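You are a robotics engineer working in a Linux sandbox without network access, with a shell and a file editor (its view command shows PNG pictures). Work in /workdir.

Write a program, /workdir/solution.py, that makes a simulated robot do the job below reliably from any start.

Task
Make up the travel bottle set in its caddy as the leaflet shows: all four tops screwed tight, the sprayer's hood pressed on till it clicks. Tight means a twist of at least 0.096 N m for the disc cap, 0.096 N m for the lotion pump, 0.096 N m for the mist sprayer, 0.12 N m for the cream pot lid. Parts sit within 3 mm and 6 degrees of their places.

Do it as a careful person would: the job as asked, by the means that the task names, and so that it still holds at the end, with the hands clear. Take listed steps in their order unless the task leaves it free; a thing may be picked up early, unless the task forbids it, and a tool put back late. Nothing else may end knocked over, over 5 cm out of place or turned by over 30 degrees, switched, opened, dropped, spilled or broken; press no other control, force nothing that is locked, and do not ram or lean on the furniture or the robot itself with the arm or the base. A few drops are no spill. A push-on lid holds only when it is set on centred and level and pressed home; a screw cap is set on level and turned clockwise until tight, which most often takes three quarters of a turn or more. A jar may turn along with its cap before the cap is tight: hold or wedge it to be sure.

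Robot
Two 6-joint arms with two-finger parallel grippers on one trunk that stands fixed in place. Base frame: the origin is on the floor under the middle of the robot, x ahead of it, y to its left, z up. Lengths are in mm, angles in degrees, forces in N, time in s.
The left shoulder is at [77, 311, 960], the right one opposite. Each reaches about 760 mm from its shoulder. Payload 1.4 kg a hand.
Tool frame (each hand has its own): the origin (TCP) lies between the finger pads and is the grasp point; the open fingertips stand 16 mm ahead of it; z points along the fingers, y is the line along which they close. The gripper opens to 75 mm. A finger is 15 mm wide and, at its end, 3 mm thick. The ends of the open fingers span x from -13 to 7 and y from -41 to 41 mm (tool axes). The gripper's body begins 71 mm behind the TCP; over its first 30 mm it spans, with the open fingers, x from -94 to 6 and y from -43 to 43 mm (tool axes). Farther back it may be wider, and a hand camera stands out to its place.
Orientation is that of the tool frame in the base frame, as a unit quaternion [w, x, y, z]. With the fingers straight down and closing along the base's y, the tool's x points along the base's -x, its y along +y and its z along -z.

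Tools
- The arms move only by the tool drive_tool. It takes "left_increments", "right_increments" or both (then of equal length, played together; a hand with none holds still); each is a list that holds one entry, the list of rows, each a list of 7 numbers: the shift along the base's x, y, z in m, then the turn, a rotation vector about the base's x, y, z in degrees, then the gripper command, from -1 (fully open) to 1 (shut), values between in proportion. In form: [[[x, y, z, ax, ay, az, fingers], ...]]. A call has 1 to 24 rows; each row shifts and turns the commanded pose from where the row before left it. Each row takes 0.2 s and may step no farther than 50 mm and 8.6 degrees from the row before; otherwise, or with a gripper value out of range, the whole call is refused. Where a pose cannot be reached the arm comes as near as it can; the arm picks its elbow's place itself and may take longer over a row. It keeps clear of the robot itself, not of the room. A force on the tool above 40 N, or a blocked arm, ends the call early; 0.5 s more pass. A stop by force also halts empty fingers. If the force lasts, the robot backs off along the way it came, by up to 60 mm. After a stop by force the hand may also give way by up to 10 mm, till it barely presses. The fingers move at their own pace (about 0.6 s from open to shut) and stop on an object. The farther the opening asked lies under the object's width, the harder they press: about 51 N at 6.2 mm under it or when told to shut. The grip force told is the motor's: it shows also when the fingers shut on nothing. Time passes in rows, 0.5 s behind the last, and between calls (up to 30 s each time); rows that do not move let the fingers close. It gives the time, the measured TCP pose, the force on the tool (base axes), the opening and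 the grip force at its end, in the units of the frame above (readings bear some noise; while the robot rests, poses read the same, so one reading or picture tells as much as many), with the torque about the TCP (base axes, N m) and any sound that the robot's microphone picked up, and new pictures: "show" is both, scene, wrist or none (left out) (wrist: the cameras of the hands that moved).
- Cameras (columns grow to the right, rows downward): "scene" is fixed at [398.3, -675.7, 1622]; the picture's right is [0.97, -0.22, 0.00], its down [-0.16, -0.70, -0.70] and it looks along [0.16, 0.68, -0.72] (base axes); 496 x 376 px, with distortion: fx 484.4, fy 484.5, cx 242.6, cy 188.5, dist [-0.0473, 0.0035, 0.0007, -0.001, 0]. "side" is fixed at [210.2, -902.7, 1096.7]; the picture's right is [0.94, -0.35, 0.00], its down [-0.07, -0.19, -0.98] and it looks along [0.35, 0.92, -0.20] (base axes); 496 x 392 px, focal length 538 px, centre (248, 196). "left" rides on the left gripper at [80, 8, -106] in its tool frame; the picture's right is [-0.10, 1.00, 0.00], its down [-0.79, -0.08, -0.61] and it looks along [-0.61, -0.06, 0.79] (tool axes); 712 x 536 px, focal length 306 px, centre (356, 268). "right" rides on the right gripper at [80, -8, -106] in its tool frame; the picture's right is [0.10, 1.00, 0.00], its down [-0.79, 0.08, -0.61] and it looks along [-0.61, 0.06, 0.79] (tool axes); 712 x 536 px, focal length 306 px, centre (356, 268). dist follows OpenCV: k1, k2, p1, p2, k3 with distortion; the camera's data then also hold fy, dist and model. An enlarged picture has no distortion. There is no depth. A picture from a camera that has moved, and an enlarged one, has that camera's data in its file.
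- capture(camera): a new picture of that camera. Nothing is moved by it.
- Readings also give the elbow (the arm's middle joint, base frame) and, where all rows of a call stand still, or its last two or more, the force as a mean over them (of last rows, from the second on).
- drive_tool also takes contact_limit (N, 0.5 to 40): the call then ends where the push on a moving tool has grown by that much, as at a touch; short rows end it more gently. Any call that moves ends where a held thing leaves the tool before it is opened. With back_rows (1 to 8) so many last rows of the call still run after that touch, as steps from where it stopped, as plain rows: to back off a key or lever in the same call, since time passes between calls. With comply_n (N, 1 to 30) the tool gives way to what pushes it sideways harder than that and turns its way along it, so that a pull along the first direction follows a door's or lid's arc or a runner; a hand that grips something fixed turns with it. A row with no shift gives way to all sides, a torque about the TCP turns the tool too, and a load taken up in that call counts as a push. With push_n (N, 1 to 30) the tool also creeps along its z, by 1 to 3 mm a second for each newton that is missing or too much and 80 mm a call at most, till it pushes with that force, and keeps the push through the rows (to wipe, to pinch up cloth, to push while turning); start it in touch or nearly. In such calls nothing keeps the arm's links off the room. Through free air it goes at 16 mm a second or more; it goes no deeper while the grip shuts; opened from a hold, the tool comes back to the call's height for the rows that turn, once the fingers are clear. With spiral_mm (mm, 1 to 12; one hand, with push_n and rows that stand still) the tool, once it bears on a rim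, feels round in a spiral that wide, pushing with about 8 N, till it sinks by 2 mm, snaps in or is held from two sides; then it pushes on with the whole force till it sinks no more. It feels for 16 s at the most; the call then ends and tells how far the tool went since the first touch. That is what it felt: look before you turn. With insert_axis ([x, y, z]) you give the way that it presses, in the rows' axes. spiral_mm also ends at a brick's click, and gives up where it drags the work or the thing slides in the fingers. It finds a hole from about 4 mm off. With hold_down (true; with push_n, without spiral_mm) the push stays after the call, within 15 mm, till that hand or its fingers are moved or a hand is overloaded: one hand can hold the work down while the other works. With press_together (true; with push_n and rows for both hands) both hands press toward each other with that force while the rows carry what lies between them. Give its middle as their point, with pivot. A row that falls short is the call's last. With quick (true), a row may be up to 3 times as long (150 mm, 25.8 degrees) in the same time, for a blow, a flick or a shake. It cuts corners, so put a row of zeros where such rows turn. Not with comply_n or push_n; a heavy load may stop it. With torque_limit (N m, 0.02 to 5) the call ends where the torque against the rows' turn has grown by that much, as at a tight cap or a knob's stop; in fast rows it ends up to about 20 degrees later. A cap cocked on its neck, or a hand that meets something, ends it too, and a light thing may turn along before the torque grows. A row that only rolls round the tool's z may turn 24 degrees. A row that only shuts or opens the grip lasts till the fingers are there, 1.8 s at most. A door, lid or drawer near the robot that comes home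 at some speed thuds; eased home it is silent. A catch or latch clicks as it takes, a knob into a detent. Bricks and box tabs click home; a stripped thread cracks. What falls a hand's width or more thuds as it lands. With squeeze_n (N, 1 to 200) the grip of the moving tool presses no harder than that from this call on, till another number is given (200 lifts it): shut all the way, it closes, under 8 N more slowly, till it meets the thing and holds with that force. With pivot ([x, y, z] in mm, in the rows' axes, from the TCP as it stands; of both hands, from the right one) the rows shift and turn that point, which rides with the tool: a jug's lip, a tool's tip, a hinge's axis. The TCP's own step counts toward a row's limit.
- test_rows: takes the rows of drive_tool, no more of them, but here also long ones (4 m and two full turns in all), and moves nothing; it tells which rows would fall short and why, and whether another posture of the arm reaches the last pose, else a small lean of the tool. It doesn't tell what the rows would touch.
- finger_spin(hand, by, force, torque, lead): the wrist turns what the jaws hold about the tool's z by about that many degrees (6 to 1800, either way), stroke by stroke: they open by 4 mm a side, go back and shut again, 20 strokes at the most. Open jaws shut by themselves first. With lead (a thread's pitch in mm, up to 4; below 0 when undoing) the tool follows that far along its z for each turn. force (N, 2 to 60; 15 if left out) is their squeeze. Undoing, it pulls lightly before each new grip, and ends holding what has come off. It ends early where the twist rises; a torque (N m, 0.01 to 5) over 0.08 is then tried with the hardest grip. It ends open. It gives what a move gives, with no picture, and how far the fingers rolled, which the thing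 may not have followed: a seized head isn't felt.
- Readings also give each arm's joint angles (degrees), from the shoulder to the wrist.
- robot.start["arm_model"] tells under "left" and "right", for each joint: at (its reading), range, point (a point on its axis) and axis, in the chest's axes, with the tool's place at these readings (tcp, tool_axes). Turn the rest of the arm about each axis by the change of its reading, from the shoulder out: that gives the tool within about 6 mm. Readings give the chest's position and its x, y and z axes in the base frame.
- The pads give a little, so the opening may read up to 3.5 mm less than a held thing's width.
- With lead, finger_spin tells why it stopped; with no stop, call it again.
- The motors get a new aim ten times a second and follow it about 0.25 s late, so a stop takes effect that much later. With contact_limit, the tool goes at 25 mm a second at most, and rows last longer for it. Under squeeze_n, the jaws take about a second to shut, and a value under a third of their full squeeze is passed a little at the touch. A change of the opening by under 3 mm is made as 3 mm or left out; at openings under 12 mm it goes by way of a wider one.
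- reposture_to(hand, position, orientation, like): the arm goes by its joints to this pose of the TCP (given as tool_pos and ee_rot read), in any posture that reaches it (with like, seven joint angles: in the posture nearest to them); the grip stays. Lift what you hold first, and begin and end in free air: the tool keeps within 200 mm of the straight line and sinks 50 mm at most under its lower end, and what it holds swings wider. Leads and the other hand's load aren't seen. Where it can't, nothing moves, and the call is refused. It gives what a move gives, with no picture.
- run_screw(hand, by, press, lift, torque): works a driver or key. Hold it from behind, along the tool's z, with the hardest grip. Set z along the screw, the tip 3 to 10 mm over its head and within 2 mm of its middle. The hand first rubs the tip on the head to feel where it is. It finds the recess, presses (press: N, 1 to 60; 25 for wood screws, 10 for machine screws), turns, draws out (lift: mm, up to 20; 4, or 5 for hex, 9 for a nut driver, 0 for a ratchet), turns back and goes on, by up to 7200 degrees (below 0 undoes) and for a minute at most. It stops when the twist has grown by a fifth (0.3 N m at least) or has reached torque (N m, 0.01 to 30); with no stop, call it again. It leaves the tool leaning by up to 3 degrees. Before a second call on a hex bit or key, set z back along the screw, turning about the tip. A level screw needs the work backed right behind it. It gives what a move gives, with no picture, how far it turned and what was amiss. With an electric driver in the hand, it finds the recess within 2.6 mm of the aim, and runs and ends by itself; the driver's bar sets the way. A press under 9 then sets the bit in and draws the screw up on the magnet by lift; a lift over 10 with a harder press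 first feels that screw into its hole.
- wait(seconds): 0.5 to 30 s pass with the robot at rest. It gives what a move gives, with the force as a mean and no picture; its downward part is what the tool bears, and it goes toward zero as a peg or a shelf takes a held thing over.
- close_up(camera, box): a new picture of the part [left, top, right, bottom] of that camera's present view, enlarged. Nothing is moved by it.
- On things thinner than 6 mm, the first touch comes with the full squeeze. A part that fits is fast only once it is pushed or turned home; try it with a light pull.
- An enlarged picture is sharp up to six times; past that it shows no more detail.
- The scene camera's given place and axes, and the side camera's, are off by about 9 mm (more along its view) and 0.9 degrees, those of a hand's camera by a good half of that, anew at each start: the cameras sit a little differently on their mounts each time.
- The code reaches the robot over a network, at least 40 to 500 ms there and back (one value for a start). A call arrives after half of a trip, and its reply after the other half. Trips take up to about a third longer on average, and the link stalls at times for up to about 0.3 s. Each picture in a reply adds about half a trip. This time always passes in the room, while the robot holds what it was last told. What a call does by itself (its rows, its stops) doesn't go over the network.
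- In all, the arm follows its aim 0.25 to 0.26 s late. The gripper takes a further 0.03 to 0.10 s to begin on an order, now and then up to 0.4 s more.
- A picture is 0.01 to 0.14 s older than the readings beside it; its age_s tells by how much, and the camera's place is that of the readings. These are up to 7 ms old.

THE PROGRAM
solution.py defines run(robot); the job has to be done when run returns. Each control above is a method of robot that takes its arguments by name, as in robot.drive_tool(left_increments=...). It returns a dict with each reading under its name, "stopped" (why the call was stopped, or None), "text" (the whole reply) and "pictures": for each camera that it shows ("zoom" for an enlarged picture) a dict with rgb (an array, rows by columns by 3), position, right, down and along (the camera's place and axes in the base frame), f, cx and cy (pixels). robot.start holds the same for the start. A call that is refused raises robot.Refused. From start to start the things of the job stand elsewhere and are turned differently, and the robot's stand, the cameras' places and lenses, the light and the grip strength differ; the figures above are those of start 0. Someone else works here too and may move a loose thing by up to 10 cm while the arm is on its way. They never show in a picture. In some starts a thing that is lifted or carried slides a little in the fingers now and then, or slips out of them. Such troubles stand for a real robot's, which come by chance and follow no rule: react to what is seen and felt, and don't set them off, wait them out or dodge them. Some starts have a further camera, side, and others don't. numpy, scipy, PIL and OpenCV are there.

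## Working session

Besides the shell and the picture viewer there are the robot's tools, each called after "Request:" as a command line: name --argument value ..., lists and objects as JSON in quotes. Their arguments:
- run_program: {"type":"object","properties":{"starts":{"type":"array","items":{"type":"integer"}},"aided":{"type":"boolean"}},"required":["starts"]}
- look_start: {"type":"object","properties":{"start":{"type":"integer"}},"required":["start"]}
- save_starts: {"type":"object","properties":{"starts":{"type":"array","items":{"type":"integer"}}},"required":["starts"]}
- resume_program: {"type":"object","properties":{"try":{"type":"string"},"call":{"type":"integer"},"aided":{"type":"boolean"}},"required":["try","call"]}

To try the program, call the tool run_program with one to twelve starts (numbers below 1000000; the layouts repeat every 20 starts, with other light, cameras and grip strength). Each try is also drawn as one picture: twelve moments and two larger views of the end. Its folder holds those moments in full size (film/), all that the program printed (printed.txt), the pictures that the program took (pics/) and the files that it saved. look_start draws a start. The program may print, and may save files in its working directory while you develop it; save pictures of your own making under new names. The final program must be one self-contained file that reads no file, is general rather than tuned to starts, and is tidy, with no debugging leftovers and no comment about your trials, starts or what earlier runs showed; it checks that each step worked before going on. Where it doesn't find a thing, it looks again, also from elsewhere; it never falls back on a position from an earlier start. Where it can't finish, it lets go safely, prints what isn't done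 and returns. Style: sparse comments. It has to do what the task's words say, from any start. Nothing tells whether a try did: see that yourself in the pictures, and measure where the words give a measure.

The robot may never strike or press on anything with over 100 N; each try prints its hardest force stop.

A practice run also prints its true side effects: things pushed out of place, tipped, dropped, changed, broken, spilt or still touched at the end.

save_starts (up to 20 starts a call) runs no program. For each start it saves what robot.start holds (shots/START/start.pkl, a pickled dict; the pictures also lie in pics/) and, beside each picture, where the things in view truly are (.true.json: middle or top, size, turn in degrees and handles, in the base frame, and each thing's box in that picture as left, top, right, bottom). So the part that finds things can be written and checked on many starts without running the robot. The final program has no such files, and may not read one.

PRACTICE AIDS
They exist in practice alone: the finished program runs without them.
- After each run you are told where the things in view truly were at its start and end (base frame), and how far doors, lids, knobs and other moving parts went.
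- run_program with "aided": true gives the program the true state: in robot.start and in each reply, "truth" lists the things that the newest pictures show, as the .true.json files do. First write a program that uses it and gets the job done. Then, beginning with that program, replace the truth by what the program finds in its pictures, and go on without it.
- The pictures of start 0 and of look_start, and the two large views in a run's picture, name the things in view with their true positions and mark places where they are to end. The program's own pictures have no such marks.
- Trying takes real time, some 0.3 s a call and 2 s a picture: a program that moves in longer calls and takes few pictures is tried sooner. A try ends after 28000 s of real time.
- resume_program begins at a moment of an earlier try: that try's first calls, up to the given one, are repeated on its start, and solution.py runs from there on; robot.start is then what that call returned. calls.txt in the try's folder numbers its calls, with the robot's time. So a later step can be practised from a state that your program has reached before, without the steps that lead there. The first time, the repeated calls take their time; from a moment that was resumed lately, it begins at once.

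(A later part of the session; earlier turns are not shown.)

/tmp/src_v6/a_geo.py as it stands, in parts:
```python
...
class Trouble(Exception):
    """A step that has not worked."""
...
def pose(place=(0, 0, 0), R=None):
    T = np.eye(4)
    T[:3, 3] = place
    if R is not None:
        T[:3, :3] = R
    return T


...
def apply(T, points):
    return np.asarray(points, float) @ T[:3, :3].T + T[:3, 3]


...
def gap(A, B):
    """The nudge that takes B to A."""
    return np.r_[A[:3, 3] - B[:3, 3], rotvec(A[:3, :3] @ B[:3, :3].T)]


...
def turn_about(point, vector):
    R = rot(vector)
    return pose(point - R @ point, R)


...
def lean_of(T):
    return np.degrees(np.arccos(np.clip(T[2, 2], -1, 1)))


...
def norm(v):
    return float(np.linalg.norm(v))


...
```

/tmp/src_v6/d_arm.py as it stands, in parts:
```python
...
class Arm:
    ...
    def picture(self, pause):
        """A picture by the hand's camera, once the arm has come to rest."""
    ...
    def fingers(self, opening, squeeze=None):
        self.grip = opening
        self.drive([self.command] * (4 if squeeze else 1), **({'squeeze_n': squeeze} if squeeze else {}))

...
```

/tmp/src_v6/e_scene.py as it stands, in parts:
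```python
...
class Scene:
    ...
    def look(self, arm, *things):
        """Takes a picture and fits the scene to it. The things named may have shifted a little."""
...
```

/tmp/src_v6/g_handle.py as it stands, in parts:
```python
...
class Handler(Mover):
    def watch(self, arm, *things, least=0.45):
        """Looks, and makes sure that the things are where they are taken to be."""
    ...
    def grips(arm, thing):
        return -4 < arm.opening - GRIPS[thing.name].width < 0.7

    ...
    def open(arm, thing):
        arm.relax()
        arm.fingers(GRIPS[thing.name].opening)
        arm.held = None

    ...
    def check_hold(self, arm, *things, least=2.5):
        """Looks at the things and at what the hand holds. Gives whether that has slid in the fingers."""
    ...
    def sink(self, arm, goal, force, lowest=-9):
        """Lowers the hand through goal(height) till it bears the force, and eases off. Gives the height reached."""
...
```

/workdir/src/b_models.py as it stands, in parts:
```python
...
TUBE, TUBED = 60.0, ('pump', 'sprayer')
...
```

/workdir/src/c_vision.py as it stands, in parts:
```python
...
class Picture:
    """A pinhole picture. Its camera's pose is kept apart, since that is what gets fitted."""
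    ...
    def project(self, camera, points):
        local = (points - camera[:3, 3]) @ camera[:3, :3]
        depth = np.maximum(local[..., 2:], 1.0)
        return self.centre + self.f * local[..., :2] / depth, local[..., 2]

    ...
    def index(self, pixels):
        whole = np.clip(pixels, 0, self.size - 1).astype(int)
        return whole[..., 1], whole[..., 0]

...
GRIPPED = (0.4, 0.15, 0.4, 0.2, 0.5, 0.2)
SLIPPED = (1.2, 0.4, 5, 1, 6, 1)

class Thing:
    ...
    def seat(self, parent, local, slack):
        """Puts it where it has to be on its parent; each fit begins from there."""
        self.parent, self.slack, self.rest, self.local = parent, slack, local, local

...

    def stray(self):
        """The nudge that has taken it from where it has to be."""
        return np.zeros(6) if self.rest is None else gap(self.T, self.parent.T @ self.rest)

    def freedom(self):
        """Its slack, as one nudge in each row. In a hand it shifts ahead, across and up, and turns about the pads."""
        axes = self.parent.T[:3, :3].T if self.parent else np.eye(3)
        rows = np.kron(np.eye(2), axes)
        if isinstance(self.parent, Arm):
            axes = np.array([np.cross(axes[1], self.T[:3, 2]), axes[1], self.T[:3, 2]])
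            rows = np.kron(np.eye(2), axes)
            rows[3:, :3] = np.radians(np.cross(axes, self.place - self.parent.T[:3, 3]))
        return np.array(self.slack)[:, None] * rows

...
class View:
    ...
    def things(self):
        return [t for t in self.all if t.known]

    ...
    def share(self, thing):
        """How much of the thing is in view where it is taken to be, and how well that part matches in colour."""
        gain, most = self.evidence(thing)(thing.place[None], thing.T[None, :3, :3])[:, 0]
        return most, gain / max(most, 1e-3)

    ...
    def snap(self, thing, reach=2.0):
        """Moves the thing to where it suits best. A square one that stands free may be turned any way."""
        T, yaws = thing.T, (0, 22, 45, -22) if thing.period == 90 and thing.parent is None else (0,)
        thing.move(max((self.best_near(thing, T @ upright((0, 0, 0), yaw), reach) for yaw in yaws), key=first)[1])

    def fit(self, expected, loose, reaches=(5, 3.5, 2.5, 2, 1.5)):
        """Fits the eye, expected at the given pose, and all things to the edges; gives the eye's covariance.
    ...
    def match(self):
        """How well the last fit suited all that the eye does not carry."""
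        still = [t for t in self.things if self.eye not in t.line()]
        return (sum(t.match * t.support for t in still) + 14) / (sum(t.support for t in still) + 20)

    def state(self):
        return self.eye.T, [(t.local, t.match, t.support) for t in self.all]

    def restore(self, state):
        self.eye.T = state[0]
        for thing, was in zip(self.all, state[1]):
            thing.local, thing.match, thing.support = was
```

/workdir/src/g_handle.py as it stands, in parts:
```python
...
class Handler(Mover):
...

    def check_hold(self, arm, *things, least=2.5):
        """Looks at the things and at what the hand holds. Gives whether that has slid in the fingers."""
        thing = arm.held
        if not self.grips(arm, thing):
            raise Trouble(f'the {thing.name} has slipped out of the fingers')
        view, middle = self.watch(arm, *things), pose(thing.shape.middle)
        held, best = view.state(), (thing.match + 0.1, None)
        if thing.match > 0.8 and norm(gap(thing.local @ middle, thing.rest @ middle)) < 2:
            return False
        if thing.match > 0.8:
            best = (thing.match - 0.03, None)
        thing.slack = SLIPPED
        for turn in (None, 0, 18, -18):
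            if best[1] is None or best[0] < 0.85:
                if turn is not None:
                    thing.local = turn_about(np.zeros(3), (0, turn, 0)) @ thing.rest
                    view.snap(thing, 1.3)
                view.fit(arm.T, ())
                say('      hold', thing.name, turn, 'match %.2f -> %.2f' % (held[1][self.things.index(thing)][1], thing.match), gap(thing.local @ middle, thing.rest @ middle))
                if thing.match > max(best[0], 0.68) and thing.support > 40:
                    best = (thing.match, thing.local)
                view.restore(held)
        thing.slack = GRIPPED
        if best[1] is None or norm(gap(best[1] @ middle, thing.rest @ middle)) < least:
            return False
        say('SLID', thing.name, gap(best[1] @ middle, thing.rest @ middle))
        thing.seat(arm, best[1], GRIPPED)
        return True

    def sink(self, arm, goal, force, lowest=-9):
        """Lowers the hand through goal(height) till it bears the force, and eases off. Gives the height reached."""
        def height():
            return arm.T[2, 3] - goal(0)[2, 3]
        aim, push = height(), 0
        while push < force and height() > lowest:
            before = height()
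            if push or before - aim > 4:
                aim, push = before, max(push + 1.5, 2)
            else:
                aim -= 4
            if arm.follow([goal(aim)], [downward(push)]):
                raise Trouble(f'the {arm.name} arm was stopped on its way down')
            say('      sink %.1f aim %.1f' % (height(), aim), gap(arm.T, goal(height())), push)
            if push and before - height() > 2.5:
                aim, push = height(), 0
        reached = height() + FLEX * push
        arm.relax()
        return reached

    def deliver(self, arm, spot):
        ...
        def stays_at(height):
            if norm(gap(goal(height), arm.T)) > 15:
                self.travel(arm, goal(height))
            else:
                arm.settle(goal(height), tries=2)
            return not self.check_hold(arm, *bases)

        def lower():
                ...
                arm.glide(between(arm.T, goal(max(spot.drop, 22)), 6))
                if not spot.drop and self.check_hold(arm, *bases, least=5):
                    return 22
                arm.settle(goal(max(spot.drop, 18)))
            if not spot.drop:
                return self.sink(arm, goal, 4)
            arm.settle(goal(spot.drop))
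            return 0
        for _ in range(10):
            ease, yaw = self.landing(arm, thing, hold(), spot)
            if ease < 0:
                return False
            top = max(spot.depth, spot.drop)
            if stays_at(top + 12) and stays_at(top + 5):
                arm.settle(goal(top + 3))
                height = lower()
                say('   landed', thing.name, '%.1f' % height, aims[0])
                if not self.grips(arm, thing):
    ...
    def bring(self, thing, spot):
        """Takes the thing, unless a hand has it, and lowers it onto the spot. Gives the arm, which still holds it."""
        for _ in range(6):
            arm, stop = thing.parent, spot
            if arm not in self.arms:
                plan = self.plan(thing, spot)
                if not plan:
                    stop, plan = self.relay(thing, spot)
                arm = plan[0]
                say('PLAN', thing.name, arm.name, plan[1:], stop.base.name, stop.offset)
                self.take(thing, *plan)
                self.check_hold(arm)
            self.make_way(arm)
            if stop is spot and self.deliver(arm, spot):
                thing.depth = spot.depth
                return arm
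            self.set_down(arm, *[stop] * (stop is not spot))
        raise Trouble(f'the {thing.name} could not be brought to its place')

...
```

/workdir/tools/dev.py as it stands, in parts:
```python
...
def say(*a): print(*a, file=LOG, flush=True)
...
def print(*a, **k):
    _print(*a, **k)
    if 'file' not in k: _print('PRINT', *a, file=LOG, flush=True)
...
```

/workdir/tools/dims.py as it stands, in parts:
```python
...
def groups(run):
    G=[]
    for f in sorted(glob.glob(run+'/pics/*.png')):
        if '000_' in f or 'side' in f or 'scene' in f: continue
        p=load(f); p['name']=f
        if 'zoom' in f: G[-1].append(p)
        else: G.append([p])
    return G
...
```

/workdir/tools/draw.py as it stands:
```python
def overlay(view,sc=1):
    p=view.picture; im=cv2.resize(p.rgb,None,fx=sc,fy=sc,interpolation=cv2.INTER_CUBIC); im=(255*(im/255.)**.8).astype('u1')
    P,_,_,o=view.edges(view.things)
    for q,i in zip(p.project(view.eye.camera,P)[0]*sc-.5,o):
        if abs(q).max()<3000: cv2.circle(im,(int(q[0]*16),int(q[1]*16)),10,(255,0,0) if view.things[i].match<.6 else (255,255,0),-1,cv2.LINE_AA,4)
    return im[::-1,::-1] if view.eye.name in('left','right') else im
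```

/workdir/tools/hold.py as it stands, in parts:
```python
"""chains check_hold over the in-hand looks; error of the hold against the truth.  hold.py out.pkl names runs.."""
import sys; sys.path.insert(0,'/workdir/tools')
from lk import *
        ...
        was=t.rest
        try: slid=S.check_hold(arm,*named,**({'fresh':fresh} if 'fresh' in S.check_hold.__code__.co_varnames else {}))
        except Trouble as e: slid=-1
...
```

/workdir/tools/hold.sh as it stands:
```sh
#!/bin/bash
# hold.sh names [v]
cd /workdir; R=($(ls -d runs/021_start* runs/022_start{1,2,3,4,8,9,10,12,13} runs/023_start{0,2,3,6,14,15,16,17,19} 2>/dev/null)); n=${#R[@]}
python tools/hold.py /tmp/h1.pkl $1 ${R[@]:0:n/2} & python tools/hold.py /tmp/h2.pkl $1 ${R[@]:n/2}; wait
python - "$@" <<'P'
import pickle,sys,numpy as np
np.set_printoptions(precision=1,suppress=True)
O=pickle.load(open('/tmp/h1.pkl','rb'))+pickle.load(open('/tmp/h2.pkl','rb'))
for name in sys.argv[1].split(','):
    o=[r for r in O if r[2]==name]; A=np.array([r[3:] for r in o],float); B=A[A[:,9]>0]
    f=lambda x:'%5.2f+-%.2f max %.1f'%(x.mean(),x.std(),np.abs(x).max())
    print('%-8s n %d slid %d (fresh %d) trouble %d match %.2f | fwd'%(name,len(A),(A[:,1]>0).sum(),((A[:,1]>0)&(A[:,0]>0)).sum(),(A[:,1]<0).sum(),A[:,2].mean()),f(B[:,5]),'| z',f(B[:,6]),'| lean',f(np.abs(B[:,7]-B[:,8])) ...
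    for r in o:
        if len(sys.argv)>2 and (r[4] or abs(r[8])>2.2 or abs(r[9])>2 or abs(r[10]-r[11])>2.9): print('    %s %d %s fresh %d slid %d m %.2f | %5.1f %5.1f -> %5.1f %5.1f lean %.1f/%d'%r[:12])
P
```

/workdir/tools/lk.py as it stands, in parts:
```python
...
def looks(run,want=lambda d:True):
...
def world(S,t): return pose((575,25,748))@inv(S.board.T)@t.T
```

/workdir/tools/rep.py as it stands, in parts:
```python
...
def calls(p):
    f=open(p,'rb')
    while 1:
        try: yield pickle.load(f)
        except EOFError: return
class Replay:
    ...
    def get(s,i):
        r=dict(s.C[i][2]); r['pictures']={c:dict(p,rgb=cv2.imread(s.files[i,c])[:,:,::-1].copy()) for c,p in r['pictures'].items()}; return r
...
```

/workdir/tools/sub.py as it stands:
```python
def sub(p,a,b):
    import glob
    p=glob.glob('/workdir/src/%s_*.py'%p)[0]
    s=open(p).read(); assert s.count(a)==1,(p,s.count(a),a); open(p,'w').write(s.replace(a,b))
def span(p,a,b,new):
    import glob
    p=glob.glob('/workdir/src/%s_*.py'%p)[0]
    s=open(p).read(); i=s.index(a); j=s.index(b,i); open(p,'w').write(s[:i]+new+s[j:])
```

```bash
cd /workdir && python - <<E
import sys,re; sys.path.insert(0,'/workdir/tools')
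from sub import *
sub('c',"SLIPPED = (1.2, 0.4, 5, 1, 6, 1)","SHIFTED = (1.5, 0.3, 3, 0.3, 0.7, 0.3)\nSLIPPED = (1.5, 0.4, 5, 1, 6, 1)")
span('g','''        held, best = view.state(), (thing.match + 0.1, None)''','''        say('SLID\'''','''        held, best = view.state(), (thing.match + 0.05, None)
        if thing.match > 0.8:
            if norm(gap(thing.local @ middle, thing.rest @ middle)) < min(least, 2):
                return False
            best = (thing.match - 0.08, None)
        for slack, turn in ((SHIFTED, 0), (SLIPPED, None), (SLIPPED, 0), (SLIPPED, 18), (SLIPPED, -18)):
            if best[1] is None or best[0] < 0.85:
                thing.slack = slack
                if turn is not None:
                    thing.local = turn_about(np.zeros(3), (0, turn, 0)) @ thing.rest
                    view.snap(thing, 1.3)
                view.fit(arm.T, ())
                say('      hold', thing.name, slack[4], turn, 'match %.2f -> %.2f' % (held[1][self.things.index(thing)][1], thing.match), gap(thing.local @ middle, thing.rest @ middle))
                if thing.match > max(best[0] + 0.05, 0.68) and thing.support > 40:
                    best = (thing.match, thing.local)
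                view.restore(held)
        thing.slack = GRIPPED
        if best[1] is None or norm(gap(best[1] @ middle, thing.rest @ middle)) < least:
            return False
''')
sub('g',"                self.check_hold(arm)\n","                self.check_hold(arm, least=0)\n")
E
sed -i "s/\*\*({'fresh':fresh} if 'fresh' in S.check_hold.__code__.co_varnames else {})/least=0 if fresh else 2.5/" tools/hold.py
sed -i "s/(r\[4\] or abs(r\[8\])>2.2 or abs(r\[9\])>2 or/(r[4] and not r[3] or abs(r[8])>2.5 or abs(r[9])>2.6 or/" tools/hold.sh
time tools/hold.sh hood,sprayer,orange v
```

```text
hood     n 98 slid 31 (fresh 30) trouble 0 match 0.85 | fwd -0.75+-1.51 max 4.7 | z  0.04+-0.51 max 1.8 | lean  0.84+-1.60 max 7.8
    021_start0 1109 hood fresh 1 slid 1 m 0.60 |   4.4  -1.1 ->   2.8  -0.6 lean 0.1/0
    021_start0 1111 hood fresh 0 slid 0 m 0.92 |   3.1  -0.6 ->   3.1  -0.6 lean 0.6/1
    022_start1 846 hood fresh 1 slid 1 m 0.44 |  -5.3  -0.5 ->  -2.4   1.6 lean 6.3/2
    022_start1 849 hood fresh 0 slid 0 m 0.82 |  -4.5   1.1 ->  -4.5   1.1 lean 9.5/2
    022_start1 852 hood fresh 0 slid 0 m 0.77 |  -4.7   1.8 ->  -4.7   1.8 lean 9.8/2
    023_start6 804 hood fresh 0 slid 0 m 0.82 |  -3.4   0.8 ->  -3.4   0.8 lean 5.4/2
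    023_start6 807 hood fresh 0 slid 0 m 0.90 |  -3.7   0.5 ->  -3.7   0.5 lean 6.1/3
    023_start6 824 hood fresh 0 slid 0 m 0.85 |  -3.8   0.2 ->  -3.8   0.2 lean 5.9/5
    023_start6 827 hood fresh 0 slid 0 m 0.93 |  -3.1   0.5 ->  -3.1   0.5 lean 4.4/3
    023_start6 830 hood fresh 0 slid 0 m 0.93 |  -2.8   0.1 ->  -2.8   0.1 lean 4.9/4
    023_start6 848 hood fresh 0 slid 1 m 0.52 |  -4.3   0.5 ->  -0.9   0.2 lean 8.2/8
sprayer  n 121 slid 20 (fresh 15) trouble 0 match 0.81 | fwd  0.24+-1.42 max 5.0 | z -0.92+-0.54 max 2.1 | lean  0.64+-0.58 max 3.0
    021_start0 620 sprayer fresh 0 slid 1 m 0.65 |   0.6  -2.1 ->   4.9  -0.2 lean 4.0/1
    021_start0 623 sprayer fresh 0 slid 0 m 0.75 |   5.0   0.2 ->   5.0   0.2 lean 3.4/2
    021_start0 634 sprayer fresh 0 slid 0 m 0.73 |   4.9  -0.8 ->   4.9  -0.8 lean 3.9/1
    021_start0 674 sprayer fresh 0 slid 1 m 0.70 |   0.6  -0.7 ->   1.1  -0.5 lean 1.6/2
    021_start0 710 sprayer fresh 0 slid 1 m 0.63 |   0.8  -1.4 ->   0.5  -0.8 lean 0.3/0
    021_start0 811 sprayer fresh 1 slid 1 m 0.42 |   0.1   4.8 ->  -3.1  -1.0 lean 0.7/4
    021_start0 814 sprayer fresh 0 slid 0 m 0.75 |  -3.0  -1.8 ->  -3.0  -1.8 lean 3.8/1
    021_start0 817 sprayer fresh 0 slid 0 m 0.76 |  -3.2  -1.1 ->  -3.2  -1.1 lean 3.6/1
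    021_start0 826 sprayer fresh 0 slid 1 m 0.77 |  -3.1  -1.4 ->  -0.3  -1.2 lean 0.3/1
    021_start5 571 sprayer fresh 0 slid 1 m 0.78 |   1.0  -1.0 ->   2.5   0.4 lean 2.5/1
    021_start6 630 sprayer fresh 0 slid 0 m 0.88 |   3.3  -1.2 ->   3.3  -1.2 lean 0.5/1
    021_start6 633 sprayer fresh 0 slid 0 m 0.86 |   4.0  -1.1 ->   4.0  -1.1 lean 0.4/0
    021_start6 644 sprayer fresh 0 slid 0 m 0.86 |   2.5  -0.7 ->   2.5  -0.7 lean 0.1/0
orange   n 77 slid 26 (fresh 22) trouble 0 match 0.86 | fwd -0.35+-0.59 max 1.3 | z  0.02+-0.50 max 2.0 | lean  0.55+-0.44 max 2.0
    021_start6 70 orange fresh 0 slid 1 m 0.54 |  -1.2   5.2 ->  -0.3  -0.0 lean 6.0/7
    021_start8 95 orange fresh 0 slid 1 m 0.54 |  -0.8   3.2 ->  -1.1  -0.1 lean 0.4/0
    022_start9 129 orange fresh 0 slid 1 m 0.59 |  -0.6   2.7 ->  -0.4   0.2 lean 0.6/0
    023_start6 74 orange fresh 0 slid 1 m 0.66 |  -0.7   3.5 ->   1.1   0.2 lean 6.2/5
real	3m45.976s
user	7m20.208s
sys	0m5.814s
```

```bash
cd /workdir && python - <<E
import sys,re; sys.path.insert(0,'/workdir/tools')
from sub import *
span('g','''    def check_hold(self''','''    def sink(self''','''    def check_hold(self, arm, *things, least=2.5, bumped=False):
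        """Looks at the things and at what the hand holds. Gives whether that has slid in the fingers.

        A picture hardly tells a lean from a shift along the view, so a lean is believed more
        readily where the thing has also sunk in the fingers or has met something.
        """
        thing = arm.held
        if not self.grips(arm, thing):
            raise Trouble(f'the {thing.name} has slipped out of the fingers')
        view = self.watch(arm, *things)
        held, best = view.state(), (max(thing.match - 0.08 if thing.match > 0.8 else thing.match + 0.08, 0.6), thing.rest)
        if thing.match > 0.8 and norm(thing.stray(thing.shape.middle)) < min(least, 2):
            return False
        for slack, turn in ((SHIFTED, 0), (SLIPPED, 0), (SLIPPED, 18), (SLIPPED, -18)):
            if not turn or best[0] < 0.8:
                thing.slack, thing.local = slack, turn_about(np.zeros(3), (0, turn, 0)) @ thing.rest
                view.snap(thing, 1.3)
                view.fit(arm.T, ())
                bonus = 0 if slack is SHIFTED else 0.02 if bumped or thing.stray()[2] < -1.5 else -0.15
                say('      hold', thing.name, slack[4], turn, 'match %.2f -> %.2f' % (held[1][self.things.index(thing)][1], thing.match), bonus, thing.stray(thing.shape.middle))
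                if thing.support > 40:
                    best = max(best, (thing.match + bonus, thing.local), key=first)
                view.restore(held)
        thing.slack, thing.local = GRIPPED, best[1]
        if norm(thing.stray(thing.shape.middle)) < least:
            view.restore(held)
            return False
        say('SLID' if least else '      taken', thing.name, thing.stray(thing.shape.middle))
        thing.seat(arm, thing.local, GRIPPED)
        return True

''')
span('c','''    def stray(self):''','''    def freedom(self):''','''    def stray(self, point=(0, 0, 0)):
        """The nudge, at a point of the thing, that has taken it from where it has to be."""
        return np.zeros(6) if self.rest is None else gap(self.T @ pose(point), self.parent.T @ self.rest @ pose(point))

''')
sub('g',"            return not self.check_hold(arm, *bases)\n","            return not self.check_hold(arm, *bases, bumped=attempt > 0)\n")
sub('g',"        for _ in range(10):\n            ease, yaw","        for attempt in range(10):\n            ease, yaw")
E
time tools/hold.sh hood,sprayer,orange v
```

```text
hood     n 98 slid 32 (fresh 30) trouble 0 match 0.85 | fwd -0.63+-1.33 max 4.8 | z  0.03+-0.50 max 1.8 | lean  0.78+-1.59 max 7.9
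    021_start0 1109 hood fresh 1 slid 1 m 0.60 |   4.4  -1.1 ->   2.8  -0.6 lean 0.1/0
    021_start0 1111 hood fresh 0 slid 0 m 0.92 |   3.1  -0.6 ->   3.1  -0.6 lean 0.6/1
    022_start1 846 hood fresh 1 slid 1 m 0.44 |  -5.3  -0.5 ->  -2.5   1.6 lean 6.4/2
    022_start1 849 hood fresh 0 slid 0 m 0.82 |  -4.6   1.2 ->  -4.6   1.2 lean 9.6/2
    022_start1 852 hood fresh 0 slid 0 m 0.75 |  -4.8   1.8 ->  -4.8   1.8 lean 9.9/2
    023_start6 804 hood fresh 0 slid 1 m 0.66 |  -3.6   0.4 ->  -2.2   0.7 lean 5.0/2
    023_start6 848 hood fresh 0 slid 1 m 0.61 |  -3.1   0.3 ->  -1.0   0.3 lean 8.5/8
sprayer  n 121 slid 28 (fresh 26) trouble 0 match 0.80 | fwd -0.13+-1.19 max 4.0 | z -1.08+-0.57 max 2.9 | lean  0.83+-0.84 max 3.8
    021_start0 634 sprayer fresh 0 slid 0 m 0.72 |   0.7  -2.7 ->   0.7  -2.7 lean 1.8/1
    021_start0 713 sprayer fresh 0 slid 1 m 0.65 |   0.7  -1.8 ->  -3.0  -1.5 lean 3.0/0
    021_start0 722 sprayer fresh 0 slid 0 m 0.75 |  -2.1  -1.3 ->  -2.1  -1.3 lean 3.1/0
    021_start0 750 sprayer fresh 0 slid 1 m 0.51 |   0.7  -2.0 ->  -2.0  -1.3 lean 5.6/4
    021_start0 811 sprayer fresh 1 slid 1 m 0.42 |   0.1   4.8 ->  -2.7  -1.0 lean 1.7/4
    021_start0 814 sprayer fresh 0 slid 0 m 0.67 |  -2.6  -1.9 ->  -2.6  -1.9 lean 4.8/1
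    021_start0 817 sprayer fresh 0 slid 0 m 0.70 |  -2.7  -1.2 ->  -2.7  -1.2 lean 4.5/1
    021_start0 826 sprayer fresh 0 slid 0 m 0.72 |  -2.6  -1.5 ->  -2.6  -1.5 lean 4.7/1
    021_start5 630 sprayer fresh 0 slid 0 m 0.87 |  -0.2  -2.9 ->  -0.2  -2.9 lean 0.2/0
    021_start6 630 sprayer fresh 0 slid 0 m 0.88 |   3.3  -1.2 ->   3.3  -1.2 lean 0.5/1
    021_start6 633 sprayer fresh 0 slid 0 m 0.86 |   4.0  -1.1 ->   4.0  -1.1 lean 0.4/0
    021_start6 644 sprayer fresh 0 slid 0 m 0.86 |   2.5  -0.7 ->   2.5  -0.7 lean 0.1/0
orange   n 77 slid 27 (fresh 22) trouble 0 match 0.86 | fwd -0.27+-0.60 max 1.3 | z -0.08+-0.33 max 0.8 | lean  0.46+-0.33 max 1.3
    021_start6 70 orange fresh 0 slid 1 m 0.54 |  -1.2   5.2 ->  -0.3  -0.0 lean 6.0/7
    021_start8 95 orange fresh 0 slid 1 m 0.54 |  -0.8   3.2 ->  -1.0  -0.2 lean 0.8/0
    022_start9 129 orange fresh 0 slid 1 m 0.59 |  -0.6   2.7 ->  -0.4   0.2 lean 0.6/0
    023_start0 79 orange fresh 0 slid 1 m 0.68 |  -1.3   1.6 ->  -0.5  -0.1 lean 1.6/2
    023_start6 74 orange fresh 0 slid 1 m 0.66 |  -0.7   3.5 ->   1.1   0.2 lean 6.2/5
real	2m35.542s
user	5m2.920s
sys	0m4.808s
```

```bash
cd /workdir && python - <<'E'
import sys; sys.path.insert(0,'tools')
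from lk import *
ims=[]
for run,ns in (('021_start0',(620,713,814)),('021_start6',(633,)),('023_start3',(601,))):
    for S,arm,named,truth,d,reset in looks(run,lambda d:d['n'] in ns):
        pic=S.robot.get(d['n']+1)['pictures'][arm.name]; arm.picture=lambda pause=0:Picture(pic)
        v=S.look(arm,*named); h=S.named['sprayer']; print(run,d['n'],truth['sprayer'],'tilt %.0f'%(180-lean_of(arm.T)),h.match,h.support)
        c=v.picture.project(arm.camera,apply(h.T,(0,0,-12))[None])[0][0].astype(int)
        o=overlay(v,4)[::-1,::-1]
        sl=np.s_[max(0,c[1]-125)*4:(max(0,c[1]-125)+250)*4,(c[0]-45)*4:(c[0]+45)*4]
        ims.append(o[sl][::-1,::-1])
cv2.imwrite('/tmp/m.png',np.hstack(ims)[:,:,::-1])
E
```

```text
021_start0 620 {'name': 'mist sprayer', 'centre': [661.0, -184.0, 878.0], 'size': [26.0, 26.0, 97.0], 'yaw': -90.0, 'tilt': 1, 'foot_top_z': [829.0, 927.0]} tilt 54 0.7098445595854922 193
021_start0 713 {'name': 'mist sprayer', 'centre': [658.0, -186.0, 869.0], 'size': [26.0, 26.0, 97.0], 'yaw': -91.0, 'tilt': 0, 'foot_top_z': [820.0, 917.0]} tilt 54 0.7405660377358491 212
021_start0 814 {'name': 'mist sprayer', 'centre': [657.0, -185.0, 874.0], 'size': [26.0, 26.0, 97.0], 'yaw': -93.0, 'tilt': 1, 'foot_top_z': [825.0, 923.0]} tilt 53 0.7766497461928934 197
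021_start6 633 {'name': 'mist sprayer', 'centre': [635.0, 82.0, 899.0], 'size': [26.0, 26.0, 97.0], 'yaw': -40.0, 'tilt': 0, 'foot_top_z': [851.0, 948.0]} tilt 70 0.8673469387755102 196
023_start3 601 {'name': 'mist sprayer', 'centre': [656.0, 80.0, 903.0], 'size': [26.0, 26.0, 97.0], 'yaw': -36.0, 'tilt': 0, 'foot_top_z': [855.0, 952.0]} tilt 70 0.9390862944162437 197
```

View /tmp/m.png

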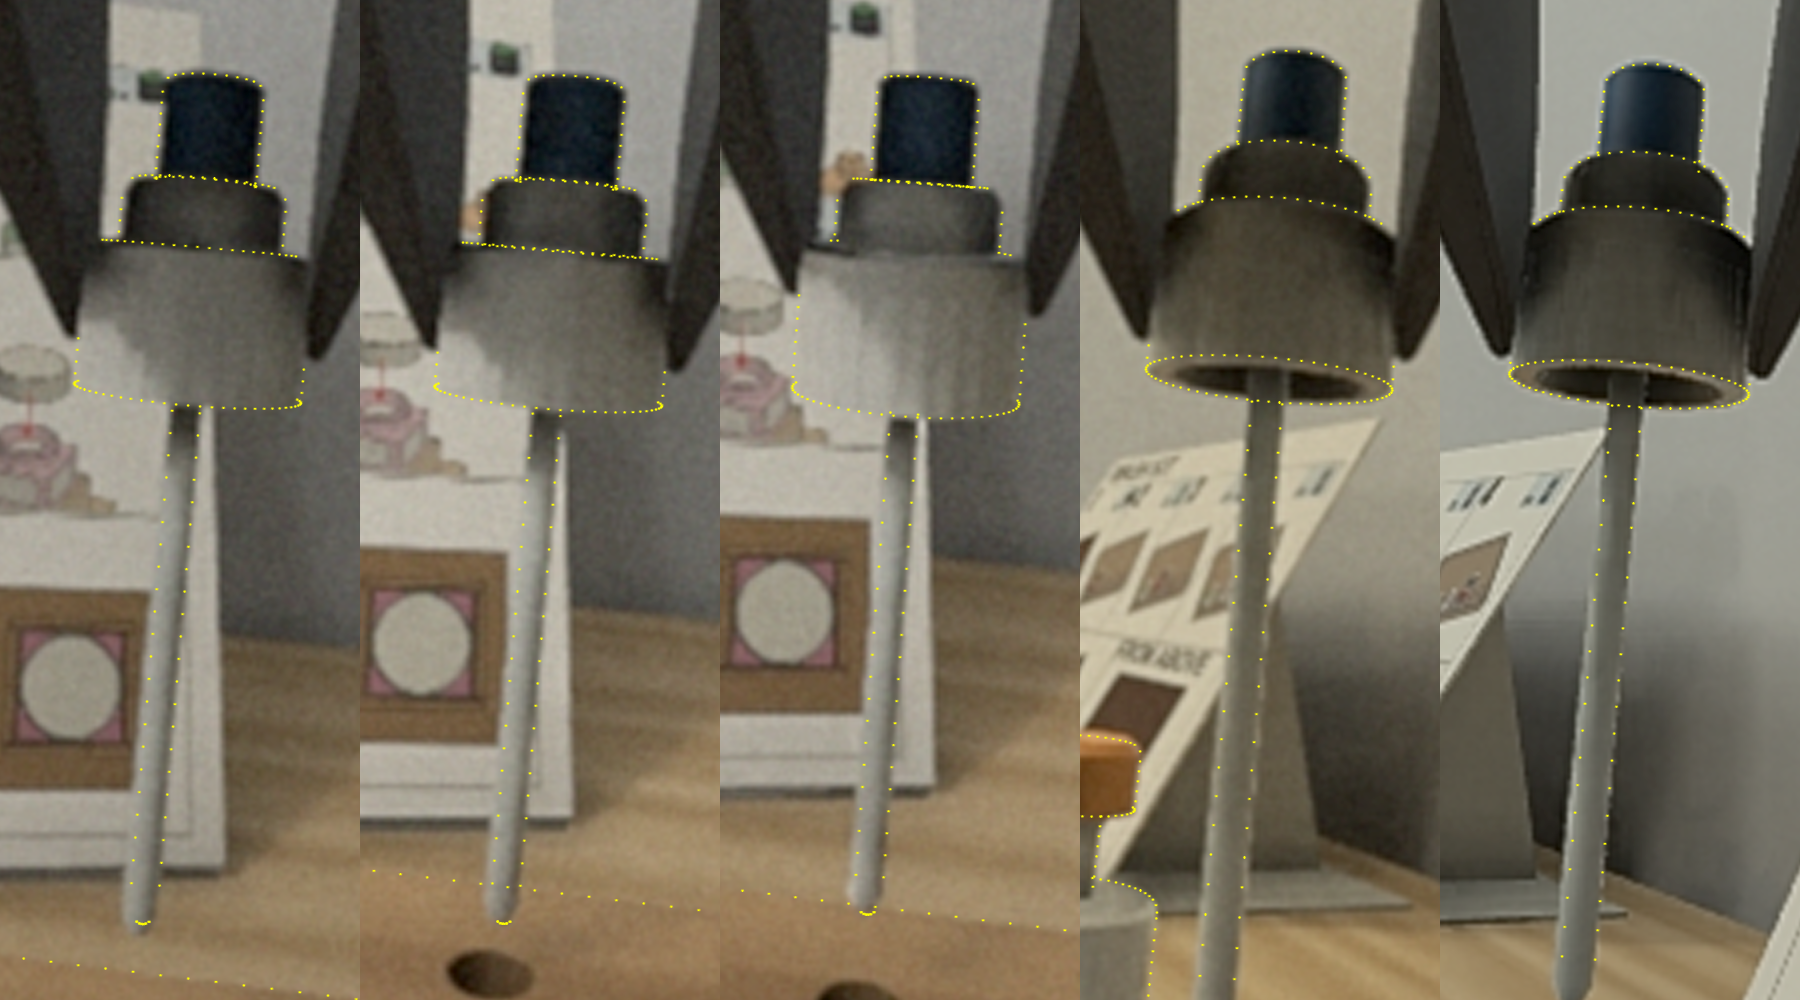

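```bash
cd /workdir && cat > tools/absent.py <<'E'
"""match and colour share of named things, in looks where the logged match was low"""
import sys,re; sys.path.insert(0,'/workdir/tools')
from lk import *
for run in sys.argv[1:]:
    run=os.path.basename(run); L=[l for l in open('/workdir/runs/%s/log.txt'%run) if re.match(r'#\d+ t=\d+ look',l)]
    D=list(calls('/workdir/runs/%s/looks.pkl'%run)); want=set()
    for l,d in zip(L,D):
        for m in re.finditer(r'(\w+):(\d\.\d\d)/(\d+)',l):
            if m[1] in d['named'] and (float(m[2])<.72 or m[1]=='hood' and d['things']['hood'][1]=='sprayer'): want.add(d['n'])
    for S,arm,named,truth,d,reset in looks(run,lambda d:d['n'] in want):
        pic=S.robot.get(d['n']+1)['pictures'][arm.name]; arm.picture=lambda pause=0:Picture(pic)
        v=S.look(arm,*named)
        for t in named:
            if t.match<.72 or t.name=='hood':
                mid=np.array([0,0,-12.]) if t.name in TUBED else t.shape.middle
                e=norm(apply(world(S,t),mid)-truth[t.name]['centre']) if t.name in truth else -1
                print(run,d['n'],t.name,getattr(t.parent,'name',None),'match %.2f sup %d shown %.2f share %.2f err %.0f all %.2f'%(t.match,t.support,*v.share(t),e,v.match()),flush=True)
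E
R=($(ls -d runs/022_start{1,2,3,4,8,9,10,12,13} runs/023_start*)); (python tools/absent.py ${R[@]:0:10} > /tmp/a1.txt 2>&1 & python tools/absent.py ${R[@]:10} > /tmp/a2.txt 2>&1; wait); cat /tmp/a1.txt /tmp/a2.txt > /tmp/a.txt; wc -l /tmp/a.txt; echo PRESENT; awk '$14>=0 && $14<5 && ($12<0.0||$6<0.5)' /tmp/a.txt | sort -k12 -n | head -50; echo ABSENT; awk '$14<0 || $14>=5' /tmp/a.txt | head -70
```

```text
169 /tmp/a.txt
PRESENT
023_start18 640 blue caddy match 0.33 sup 6 shown 0.01 share -1.00 err 2 all 0.69
023_start6 592 caddy None match 0.00 sup 1 shown 0.02 share -0.97 err 1 all 0.78
023_start18 607 caddy None match 0.00 sup 0 shown 0.01 share -0.82 err 1 all 0.71
022_start10 558 caddy None match 0.67 sup 27 shown 0.04 share -0.76 err 0 all 0.82
023_start15 494 pump orange match 0.68 sup 188 shown 0.82 share -0.28 err 3 all 0.77
023_start15 546 pump orange match 0.67 sup 187 shown 0.72 share -0.27 err 4 all 0.79
023_start19 529 pump orange match 0.69 sup 186 shown 0.84 share -0.25 err 4 all 0.81
023_start16 614 caddy None match 0.58 sup 31 shown 0.05 share -0.24 err 2 all 0.75
023_start3 604 caddy None match 0.71 sup 49 shown 0.08 share -0.22 err 0 all 0.85
023_start17 506 pump orange match 0.70 sup 187 shown 0.82 share -0.15 err 4 all 0.79
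023_start3 406 pump orange match 0.70 sup 184 shown 0.73 share -0.15 err 4 all 0.79
022_start8 1060 caddy None match 0.68 sup 368 shown 0.70 share -0.09 err 3 all 0.80
022_start8 981 caddy None match 0.68 sup 369 shown 0.73 share -0.09 err 4 all 0.75
023_start14 368 caddy None match 0.00 sup 0 shown 0.00 share 0.00 err 1 all 0.72
023_start18 640 caddy None match 0.00 sup 0 shown 0.00 share 0.00 err 2 all 0.69
023_start18 685 caddy None match 0.00 sup 0 shown 0.00 share 0.00 err 2 all 0.48
023_start18 694 caddy None match 0.00 sup 0 shown 0.00 share 0.00 err 2 all 0.55
023_start18 723 caddy None match 0.00 sup 0 shown 0.00 share 0.00 err 2 all 0.61
023_start18 726 caddy None match 0.00 sup 0 shown 0.00 share 0.00 err 2 all 0.57
023_start18 762 caddy None match 0.00 sup 0 shown 0.00 share 0.00 err 2 all 0.62
023_start18 765 caddy None match 0.00 sup 0 shown 0.00 share 0.00 err 2 all 0.58
023_start18 809 caddy None match 0.00 sup 0 shown 0.00 share 0.00 err 2 all 0.62
023_start18 812 caddy None match 0.00 sup 0 shown 0.00 share 0.00 err 2 all 0.63
023_start6 589 caddy None match 0.00 sup 0 shown 0.00 share 0.00 err 1 all 0.79
023_start18 607 blue caddy match 0.49 sup 103 shown 0.25 share 0.33 err 2 all 0.71
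ABSENT
022_start1 890 lid None match 0.08 sup 172 shown 0.74 share -0.84 err 93 all 0.81
022_start13 552 pump orange match 0.68 sup 111 shown 0.60 share 0.08 err 5 all 0.80
022_start13 827 lid None match 0.09 sup 173 shown 0.76 share -0.77 err 78 all 0.79
022_start8 630 caddy None match 0.69 sup 68 shown 0.19 share 0.07 err 5 all 0.82
023_start18 578 block None match 0.57 sup 126 shown 0.90 share 0.62 err -1 all 0.73
023_start18 685 blue caddy match 0.00 sup 53 shown 0.02 share 0.55 err 75 all 0.48
023_start18 694 blue caddy match 0.00 sup 81 shown 0.07 share 0.34 err 71 all 0.55
023_start18 723 blue caddy match 0.00 sup 50 shown 0.03 share 0.45 err 77 all 0.61
023_start18 726 blue caddy match 0.00 sup 84 shown 0.08 share 0.38 err 70 all 0.57
023_start18 735 blue caddy match 0.22 sup 175 shown 0.55 share -0.18 err 21 all 0.70
023_start18 762 blue caddy match 0.00 sup 74 shown 0.03 share 0.54 err 77 all 0.62
023_start18 765 blue caddy match 0.00 sup 78 shown 0.05 share 0.39 err 73 all 0.58
023_start18 774 blue caddy match 0.23 sup 150 shown 0.44 share -0.21 err 31 all 0.74
023_start18 809 blue caddy match 0.00 sup 51 shown 0.03 share 0.41 err 77 all 0.62
023_start18 812 blue caddy match 0.00 sup 84 shown 0.11 share 0.31 err 69 all 0.63
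023_start18 836 block None match 0.12 sup 8 shown 0.01 share -1.00 err -1 all 0.54
023_start18 859 block None match 0.27 sup 26 shown 0.02 share -0.66 err -1 all 0.37
023_start18 865 block None match 0.32 sup 25 shown 0.02 share -0.67 err -1 all 0.52
023_start18 895 block None match 0.30 sup 20 shown 0.02 share -0.42 err -1 all 0.49
023_start18 901 block None match 0.45 sup 22 shown 0.02 share -0.38 err -1 all 0.57
023_start6 869 hood sprayer match 0.47 sup 153 shown 0.91 share -0.76 err 122 all 0.88
023_start6 872 hood sprayer match 0.44 sup 154 shown 0.92 share -0.92 err 122 all 0.86
023_start6 884 hood sprayer match 0.45 sup 154 shown 0.92 share -0.95 err 122 all 0.87
023_start6 898 hood sprayer match 0.44 sup 154 shown 0.93 share -0.91 err 122 all 0.87
023_start6 910 hood sprayer match 0.36 sup 154 shown 0.93 share -0.97 err 122 all 0.85
023_start6 930 hood sprayer match 0.52 sup 144 shown 0.89 share -0.94 err 122 all 0.88
023_start6 944 hood sprayer match 0.53 sup 153 shown 0.92 share -0.96 err 122 all 0.88
023_start6 960 hood sprayer match 0.47 sup 154 shown 0.93 share -0.94 err 122 all 0.84
023_start6 974 hood sprayer match 0.46 sup 154 shown 0.93 share -0.97 err 122 all 0.87
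023_start6 994 hood sprayer match 0.51 sup 147 shown 0.92 share -0.97 err 121 all 0.87
023_start6 1014 hood sprayer match 0.35 sup 143 shown 0.88 share -0.90 err 122 all 0.86
023_start6 1030 hood sprayer match 0.41 sup 154 shown 0.93 share -0.95 err 122 all 0.86
023_start6 1043 hood sprayer match 0.38 sup 154 shown 0.93 share -0.93 err 122 all 0.86
023_start6 1058 hood sprayer match 0.51 sup 154 shown 0.92 share -0.96 err 121 all 0.87
023_start6 1089 hood sprayer match 0.59 sup 54 shown 0.31 share -1.00 err 122 all 0.90
023_start6 1100 hood sprayer match 0.47 sup 90 shown 0.61 share -0.94 err 123 all 0.89
023_start6 1111 hood sprayer match 0.47 sup 142 shown 0.82 share -0.91 err 122 all 0.87
023_start6 1127 hood sprayer match 0.54 sup 154 shown 0.93 share -0.93 err 122 all 0.88
023_start6 1161 hood sprayer match 0.44 sup 130 shown 0.85 share -0.91 err 123 all 0.88
023_start6 1177 hood sprayer match 0.46 sup 146 shown 0.91 share -0.90 err 122 all 0.88
023_start6 1190 hood sprayer match 0.47 sup 154 shown 0.94 share -0.95 err 122 all 0.85
```

```bash
cd /workdir && grep -h "review" runs/023_start6/log.txt | cut -c1-330 | tail -12; python - <<'E'
import glob,re,collections,numpy as np
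D=collections.defaultdict(list)
for f in glob.glob('/workdir/runs/02[23]_start*/log.txt'):
    if '023_start6' in f or '023_start18' in f: continue
    L=[l for l in open(f) if 'review' in l]
    if len(L)>2:
        for m in re.finditer(r'(\w+) (-?\d\.\d\d)/([\d.]+) (\d\.\d\d)/(\d+)',L[-1]): D[m[1]].append([float(x) for x in m.groups()[1:]])
for k,v in D.items(): v=np.array(v); print(k,len(v),'colour min %.2f med %.2f shown min %.1f edges min %.2f med %.2f sup min %d'%(v[:,0].min(),np.median(v[:,0]),v[:,1].min(),v[:,2].min(),np.median(v[:,2]),v[:,3].min()))
E
```

```text
   review
   review caddy 0.81/6.0 0.82/4376 block 0.65/6.5 0.95/1036 green 0.71/4.1 0.87/1067 orange 0.77/5.0 0.89/1298 blue 0.81/5.2 0.90/1371 pot 0.77/5.7 0.82/1670 disc 0.71/5.9 0.95/679 lid 0.93/6.5 0.90/940 hood 0.98/6.0 0.94/611 sprayer 0.41/6.6 0.93/812 pump 0.50/5.7 0.89/939
   review caddy 0.35/5.5 0.79/3254 block 0.80/6.1 0.92/1040 green -0.07/4.7 0.97/503 orange -0.04/4.7 0.91/450 blue -0.21/4.1 0.95/387 pot 0.34/4.4 0.74/1127 disc 0.17/4.9 0.93/560 lid 0.90/6.3 0.90/894 hood -0.83/1.5 0.64/158 sprayer 0.50/2.0 0.90/171 pump 0.49/4.2 0.90/683
   review caddy 0.35/5.5 0.79/3254 block 0.80/6.1 0.92/1039 green -0.07/4.7 0.97/503 orange -0.05/4.7 0.91/450 blue -0.21/4.0 0.95/385 pot 0.34/4.4 0.75/1129 disc 0.17/4.9 0.93/560 lid 0.90/6.3 0.89/894 hood -0.83/1.5 0.64/158 sprayer 0.50/1.9 0.90/169 pump 0.48/4.2 0.90/681
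   review caddy 0.35/5.5 0.78/3243 block 0.80/6.1 0.92/1035 green -0.06/4.8 0.96/503 orange -0.06/4.7 0.95/446 blue -0.21/3.9 0.95/372 pot 0.35/4.4 0.76/1110 disc 0.16/4.9 0.95/562 lid 0.90/6.4 0.87/922 hood -0.77/1.4 0.49/153 sprayer 0.54/1.8 0.93/164 pump 0.49/4.1 0.89/654
   review caddy 0.35/5.5 0.78/3238 block 0.80/6.1 0.92/1032 green -0.07/4.8 0.96/503 orange -0.06/4.7 0.95/446 blue -0.21/3.9 0.95/371 pot 0.35/4.4 0.77/1115 disc 0.17/4.9 0.95/561 lid 0.91/6.4 0.87/922 hood -0.77/1.4 0.56/153 sprayer 0.54/1.8 0.95/160 pump 0.48/4.1 0.89/649
   review caddy 0.35/5.5 0.77/3238 block 0.80/6.1 0.93/1037 green -0.07/4.8 0.96/503 orange -0.03/4.7 0.92/447 blue -0.20/4.0 0.95/376 pot 0.35/4.4 0.77/1118 disc 0.19/4.9 0.94/562 lid 0.91/6.5 0.87/926 hood -0.82/1.6 0.64/167 sprayer 0.50/1.9 0.90/150 pump 0.49/4.2 0.89/653
   review caddy 0.35/5.5 0.76/3238 block 0.80/6.1 0.92/1036 green -0.08/4.8 0.96/503 orange -0.03/4.7 0.92/446 blue -0.20/4.0 0.95/374 pot 0.35/4.4 0.77/1119 disc 0.19/4.9 0.94/561 lid 0.91/6.5 0.88/926 hood -0.84/1.7 0.64/169 sprayer 0.49/2.0 0.91/146 pump 0.49/4.3 0.88/647
   review caddy 0.36/5.0 0.77/2925 block 0.81/5.6 0.94/904 green -0.06/4.8 0.96/502 orange 0.04/4.1 0.91/371 blue -0.26/2.8 0.93/276 pot 0.36/4.4 0.75/1107 disc 0.19/4.9 0.93/562 lid 0.90/6.5 0.90/954 hood -0.80/1.3 0.56/135 sprayer 0.48/1.5 0.89/119 pump 0.50/2.1 0.88/339
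   review caddy 0.36/5.0 0.77/2922 block 0.81/5.6 0.94/906 green -0.06/4.8 0.96/502 orange 0.03/4.1 0.92/372 blue -0.25/2.7 0.93/275 pot 0.36/4.4 0.75/1108 disc 0.18/4.9 0.93/562 lid 0.90/6.5 0.90/953 hood -0.80/1.2 0.56/132 sprayer 0.48/1.4 0.89/118 pump 0.51/2.1 0.88/337
   review caddy 0.35/5.2 0.75/3060 block 0.80/6.0 0.92/969 green -0.06/4.8 0.96/503 orange -0.03/4.5 0.93/416 blue -0.19/3.4 0.93/323 pot 0.34/4.4 0.78/1109 disc 0.18/4.9 0.95/563 lid 0.89/6.5 0.91/951 hood -0.70/1.4 0.50/131 sprayer 0.37/1.7 0.82/119 pump 0.56/3.0 0.89/456
   review caddy 0.34/5.2 0.75/3066 block 0.80/6.0 0.92/970 green -0.07/4.8 0.96/503 orange -0.03/4.5 0.93/416 blue -0.18/3.3 0.94/320 pot 0.34/4.4 0.79/1107 disc 0.19/4.9 0.95/563 lid 0.89/6.5 0.91/949 hood -0.71/1.3 0.51/131 sprayer 0.41/1.6 0.82/117 pump 0.56/3.0 0.89/454
caddy 17 colour min 0.26 med 0.30 shown min 5.6 edges min 0.74 med 0.77 sup min 3221
block 17 colour min 0.78 med 0.81 shown min 5.0 edges min 0.89 med 0.92 sup min 847
green 17 colour min -0.08 med -0.05 shown min 4.0 edges min 0.90 med 0.96 sup min 415
orange 17 colour min -0.11 med -0.05 shown min 3.9 edges min 0.90 med 0.93 sup min 363
blue 17 colour min -0.26 med -0.21 shown min 4.3 edges min 0.91 med 0.95 sup min 409
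pot 17 colour min -0.25 med -0.23 shown min 4.5 edges min 0.81 med 0.85 sup min 392
disc 17 colour min 0.18 med 0.24 shown min 2.9 edges min 0.89 med 0.94 sup min 299
lid 17 colour min 0.86 med 0.87 shown min 4.5 edges min 0.84 med 0.87 sup min 757
hood 17 colour min 0.61 med 0.65 shown min 1.6 edges min 0.91 med 0.97 sup min 146
sprayer 17 colour min -0.32 med -0.28 shown min 2.3 edges min 0.92 med 0.95 sup min 145
pump 17 colour min 0.46 med 0.50 shown min 3.3 edges min 0.88 med 0.91 sup min 485
```

```bash
cd /workdir && grep -c "poor look" runs/02[123]_start*/log.txt | grep -v ":0"; grep -h -B3 "   press" runs/02[23]_start*/log.txt | grep -E "press" | cut -c1-90 | head -50; python - <<'E'
import glob,re,numpy as np
a=[float(m) for f in glob.glob('/workdir/runs/02[23]_start*/log.txt') if '023_start18' not in f for m in re.findall(r' all (\d\.\d\d)',open(f).read())]
print(len(a),np.percentile(a,[0,.1,1,5,50]))
E
```

```text
runs/021_start1/log.txt:2
runs/022_start8/log.txt:2
runs/023_start18/log.txt:29
   press 17 [ 4.24 -2.01 10.53 -0.52 -1.06 -0.05] snap
   press 17 [ 1.11 -1.48 -0.78 -0.3  -0.19 -0.07] snap
   press 17 [ 4.5  -0.56  1.23 -0.24 -0.98  0.28] 
   press 20 [ 4.94 -1.16 -0.51 -0.19 -0.69 -0.06] snap
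   press 17 [-0.06 -0.2  -1.51 -0.1  -0.26 -0.28] snap
   press 17 [ 0.99 -0.48  5.94 -0.15 -0.14  0.06] snap
   press 17 [ 0.63  0.16 -1.15  0.1  -0.28 -0.06] snap
   press 17 [ 1.74 -0.6   2.31 -0.13 -0.23  0.1 ] 
   press 20 [ 1.93 -0.82 -1.16  0.09 -0.36  0.05] snap
   press 17 [ 4.08 -0.78  0.15 -0.28 -0.88  0.29] 
   press 20 [ 1.99 -0.24 -0.83 -0.21 -0.44  0.01] snap
   press 17 [ 3.06 -1.3  -0.27 -0.07 -0.1   0.02] snap
   press 17 [ 0.06 -0.23 -1.83  0.06 -0.    0.36] snap
   press 17 [-1.16  0.4  -1.11  0.13  0.18 -0.2 ] snap
   press 17 [ 4.35 -3.39 -1.62 -0.66 -1.16 -0.24] snap
   press 17 [ 2.97 -1.1   0.05 -0.23 -0.71 -0.05] 
   press 20 [ 2.28 -1.   -1.36 -0.2  -0.46  0.05] snap
   press 17 [ 2.78 -1.78 -0.16 -0.56 -0.76  0.  ] 
   press 20 [ 2.05 -0.87 -1.94 -0.47 -0.63 -0.21] snap
   press 17 [ 2.31 -0.22  0.84 -0.11 -0.74  0.11] 
   press 20 [ 0.08 -0.16 -0.43 -0.2  -0.2   0.05] snap
   press 17 [ 1.8  -1.05  4.94 -0.32 -0.68 -0.03] snap
   press 17 [-0.37  1.34  2.66 -0.2  -0.47 -0.12] snap
   press 17 [ 2.82 -0.8   1.58 -0.13 -0.9   0.08] 
   press 20 [ 0.81 -0.26  2.71 -0.01 -0.58 -0.16] 
   press 23 [ 0.54 -0.47  0.29 -0.12 -0.31 -0.17] 
   press 17 [ 1.14 -0.6   0.32 -0.14 -0.66  0.04] 
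   press 20 [ 1.43  1.01 -2.12  0.31 -0.06  0.27] 
   press 23 [-1.15 -0.4   1.34 -0.1  -0.03 -0.26] 
   press 17 [ 0.48 -1.41  0.02  0.07 -0.08 -0.03] 
   press 20 [ 0.25 -0.33  0.63 -0.13 -0.66 -0.29] 
   press 23 [ 0.83  0.15  0.4   0.11 -0.2   0.05] 
   press 26 [ 9.4  -3.24  7.69 -1.31 -3.14  0.04] 
   press 17 [-7.11  3.15 -2.36  0.99  2.44 -0.29] 
   press 20 [-8.83  3.72 -2.4   1.55  3.63 -0.41] 
   press 23 [ 4.19 -0.03  0.51  0.02 -0.62  0.09] 
   press 26 [ 4.4  -2.49  2.66 -0.59 -1.07 -0.09] 
   press 17 [-4.3   2.15  0.72  0.61  0.97 -0.11] 
   press 20 [-22.97  10.97 -44.57   3.58   8.5   -0.02] 
2429 [0.58 0.61 0.7  0.79 0.88]
```

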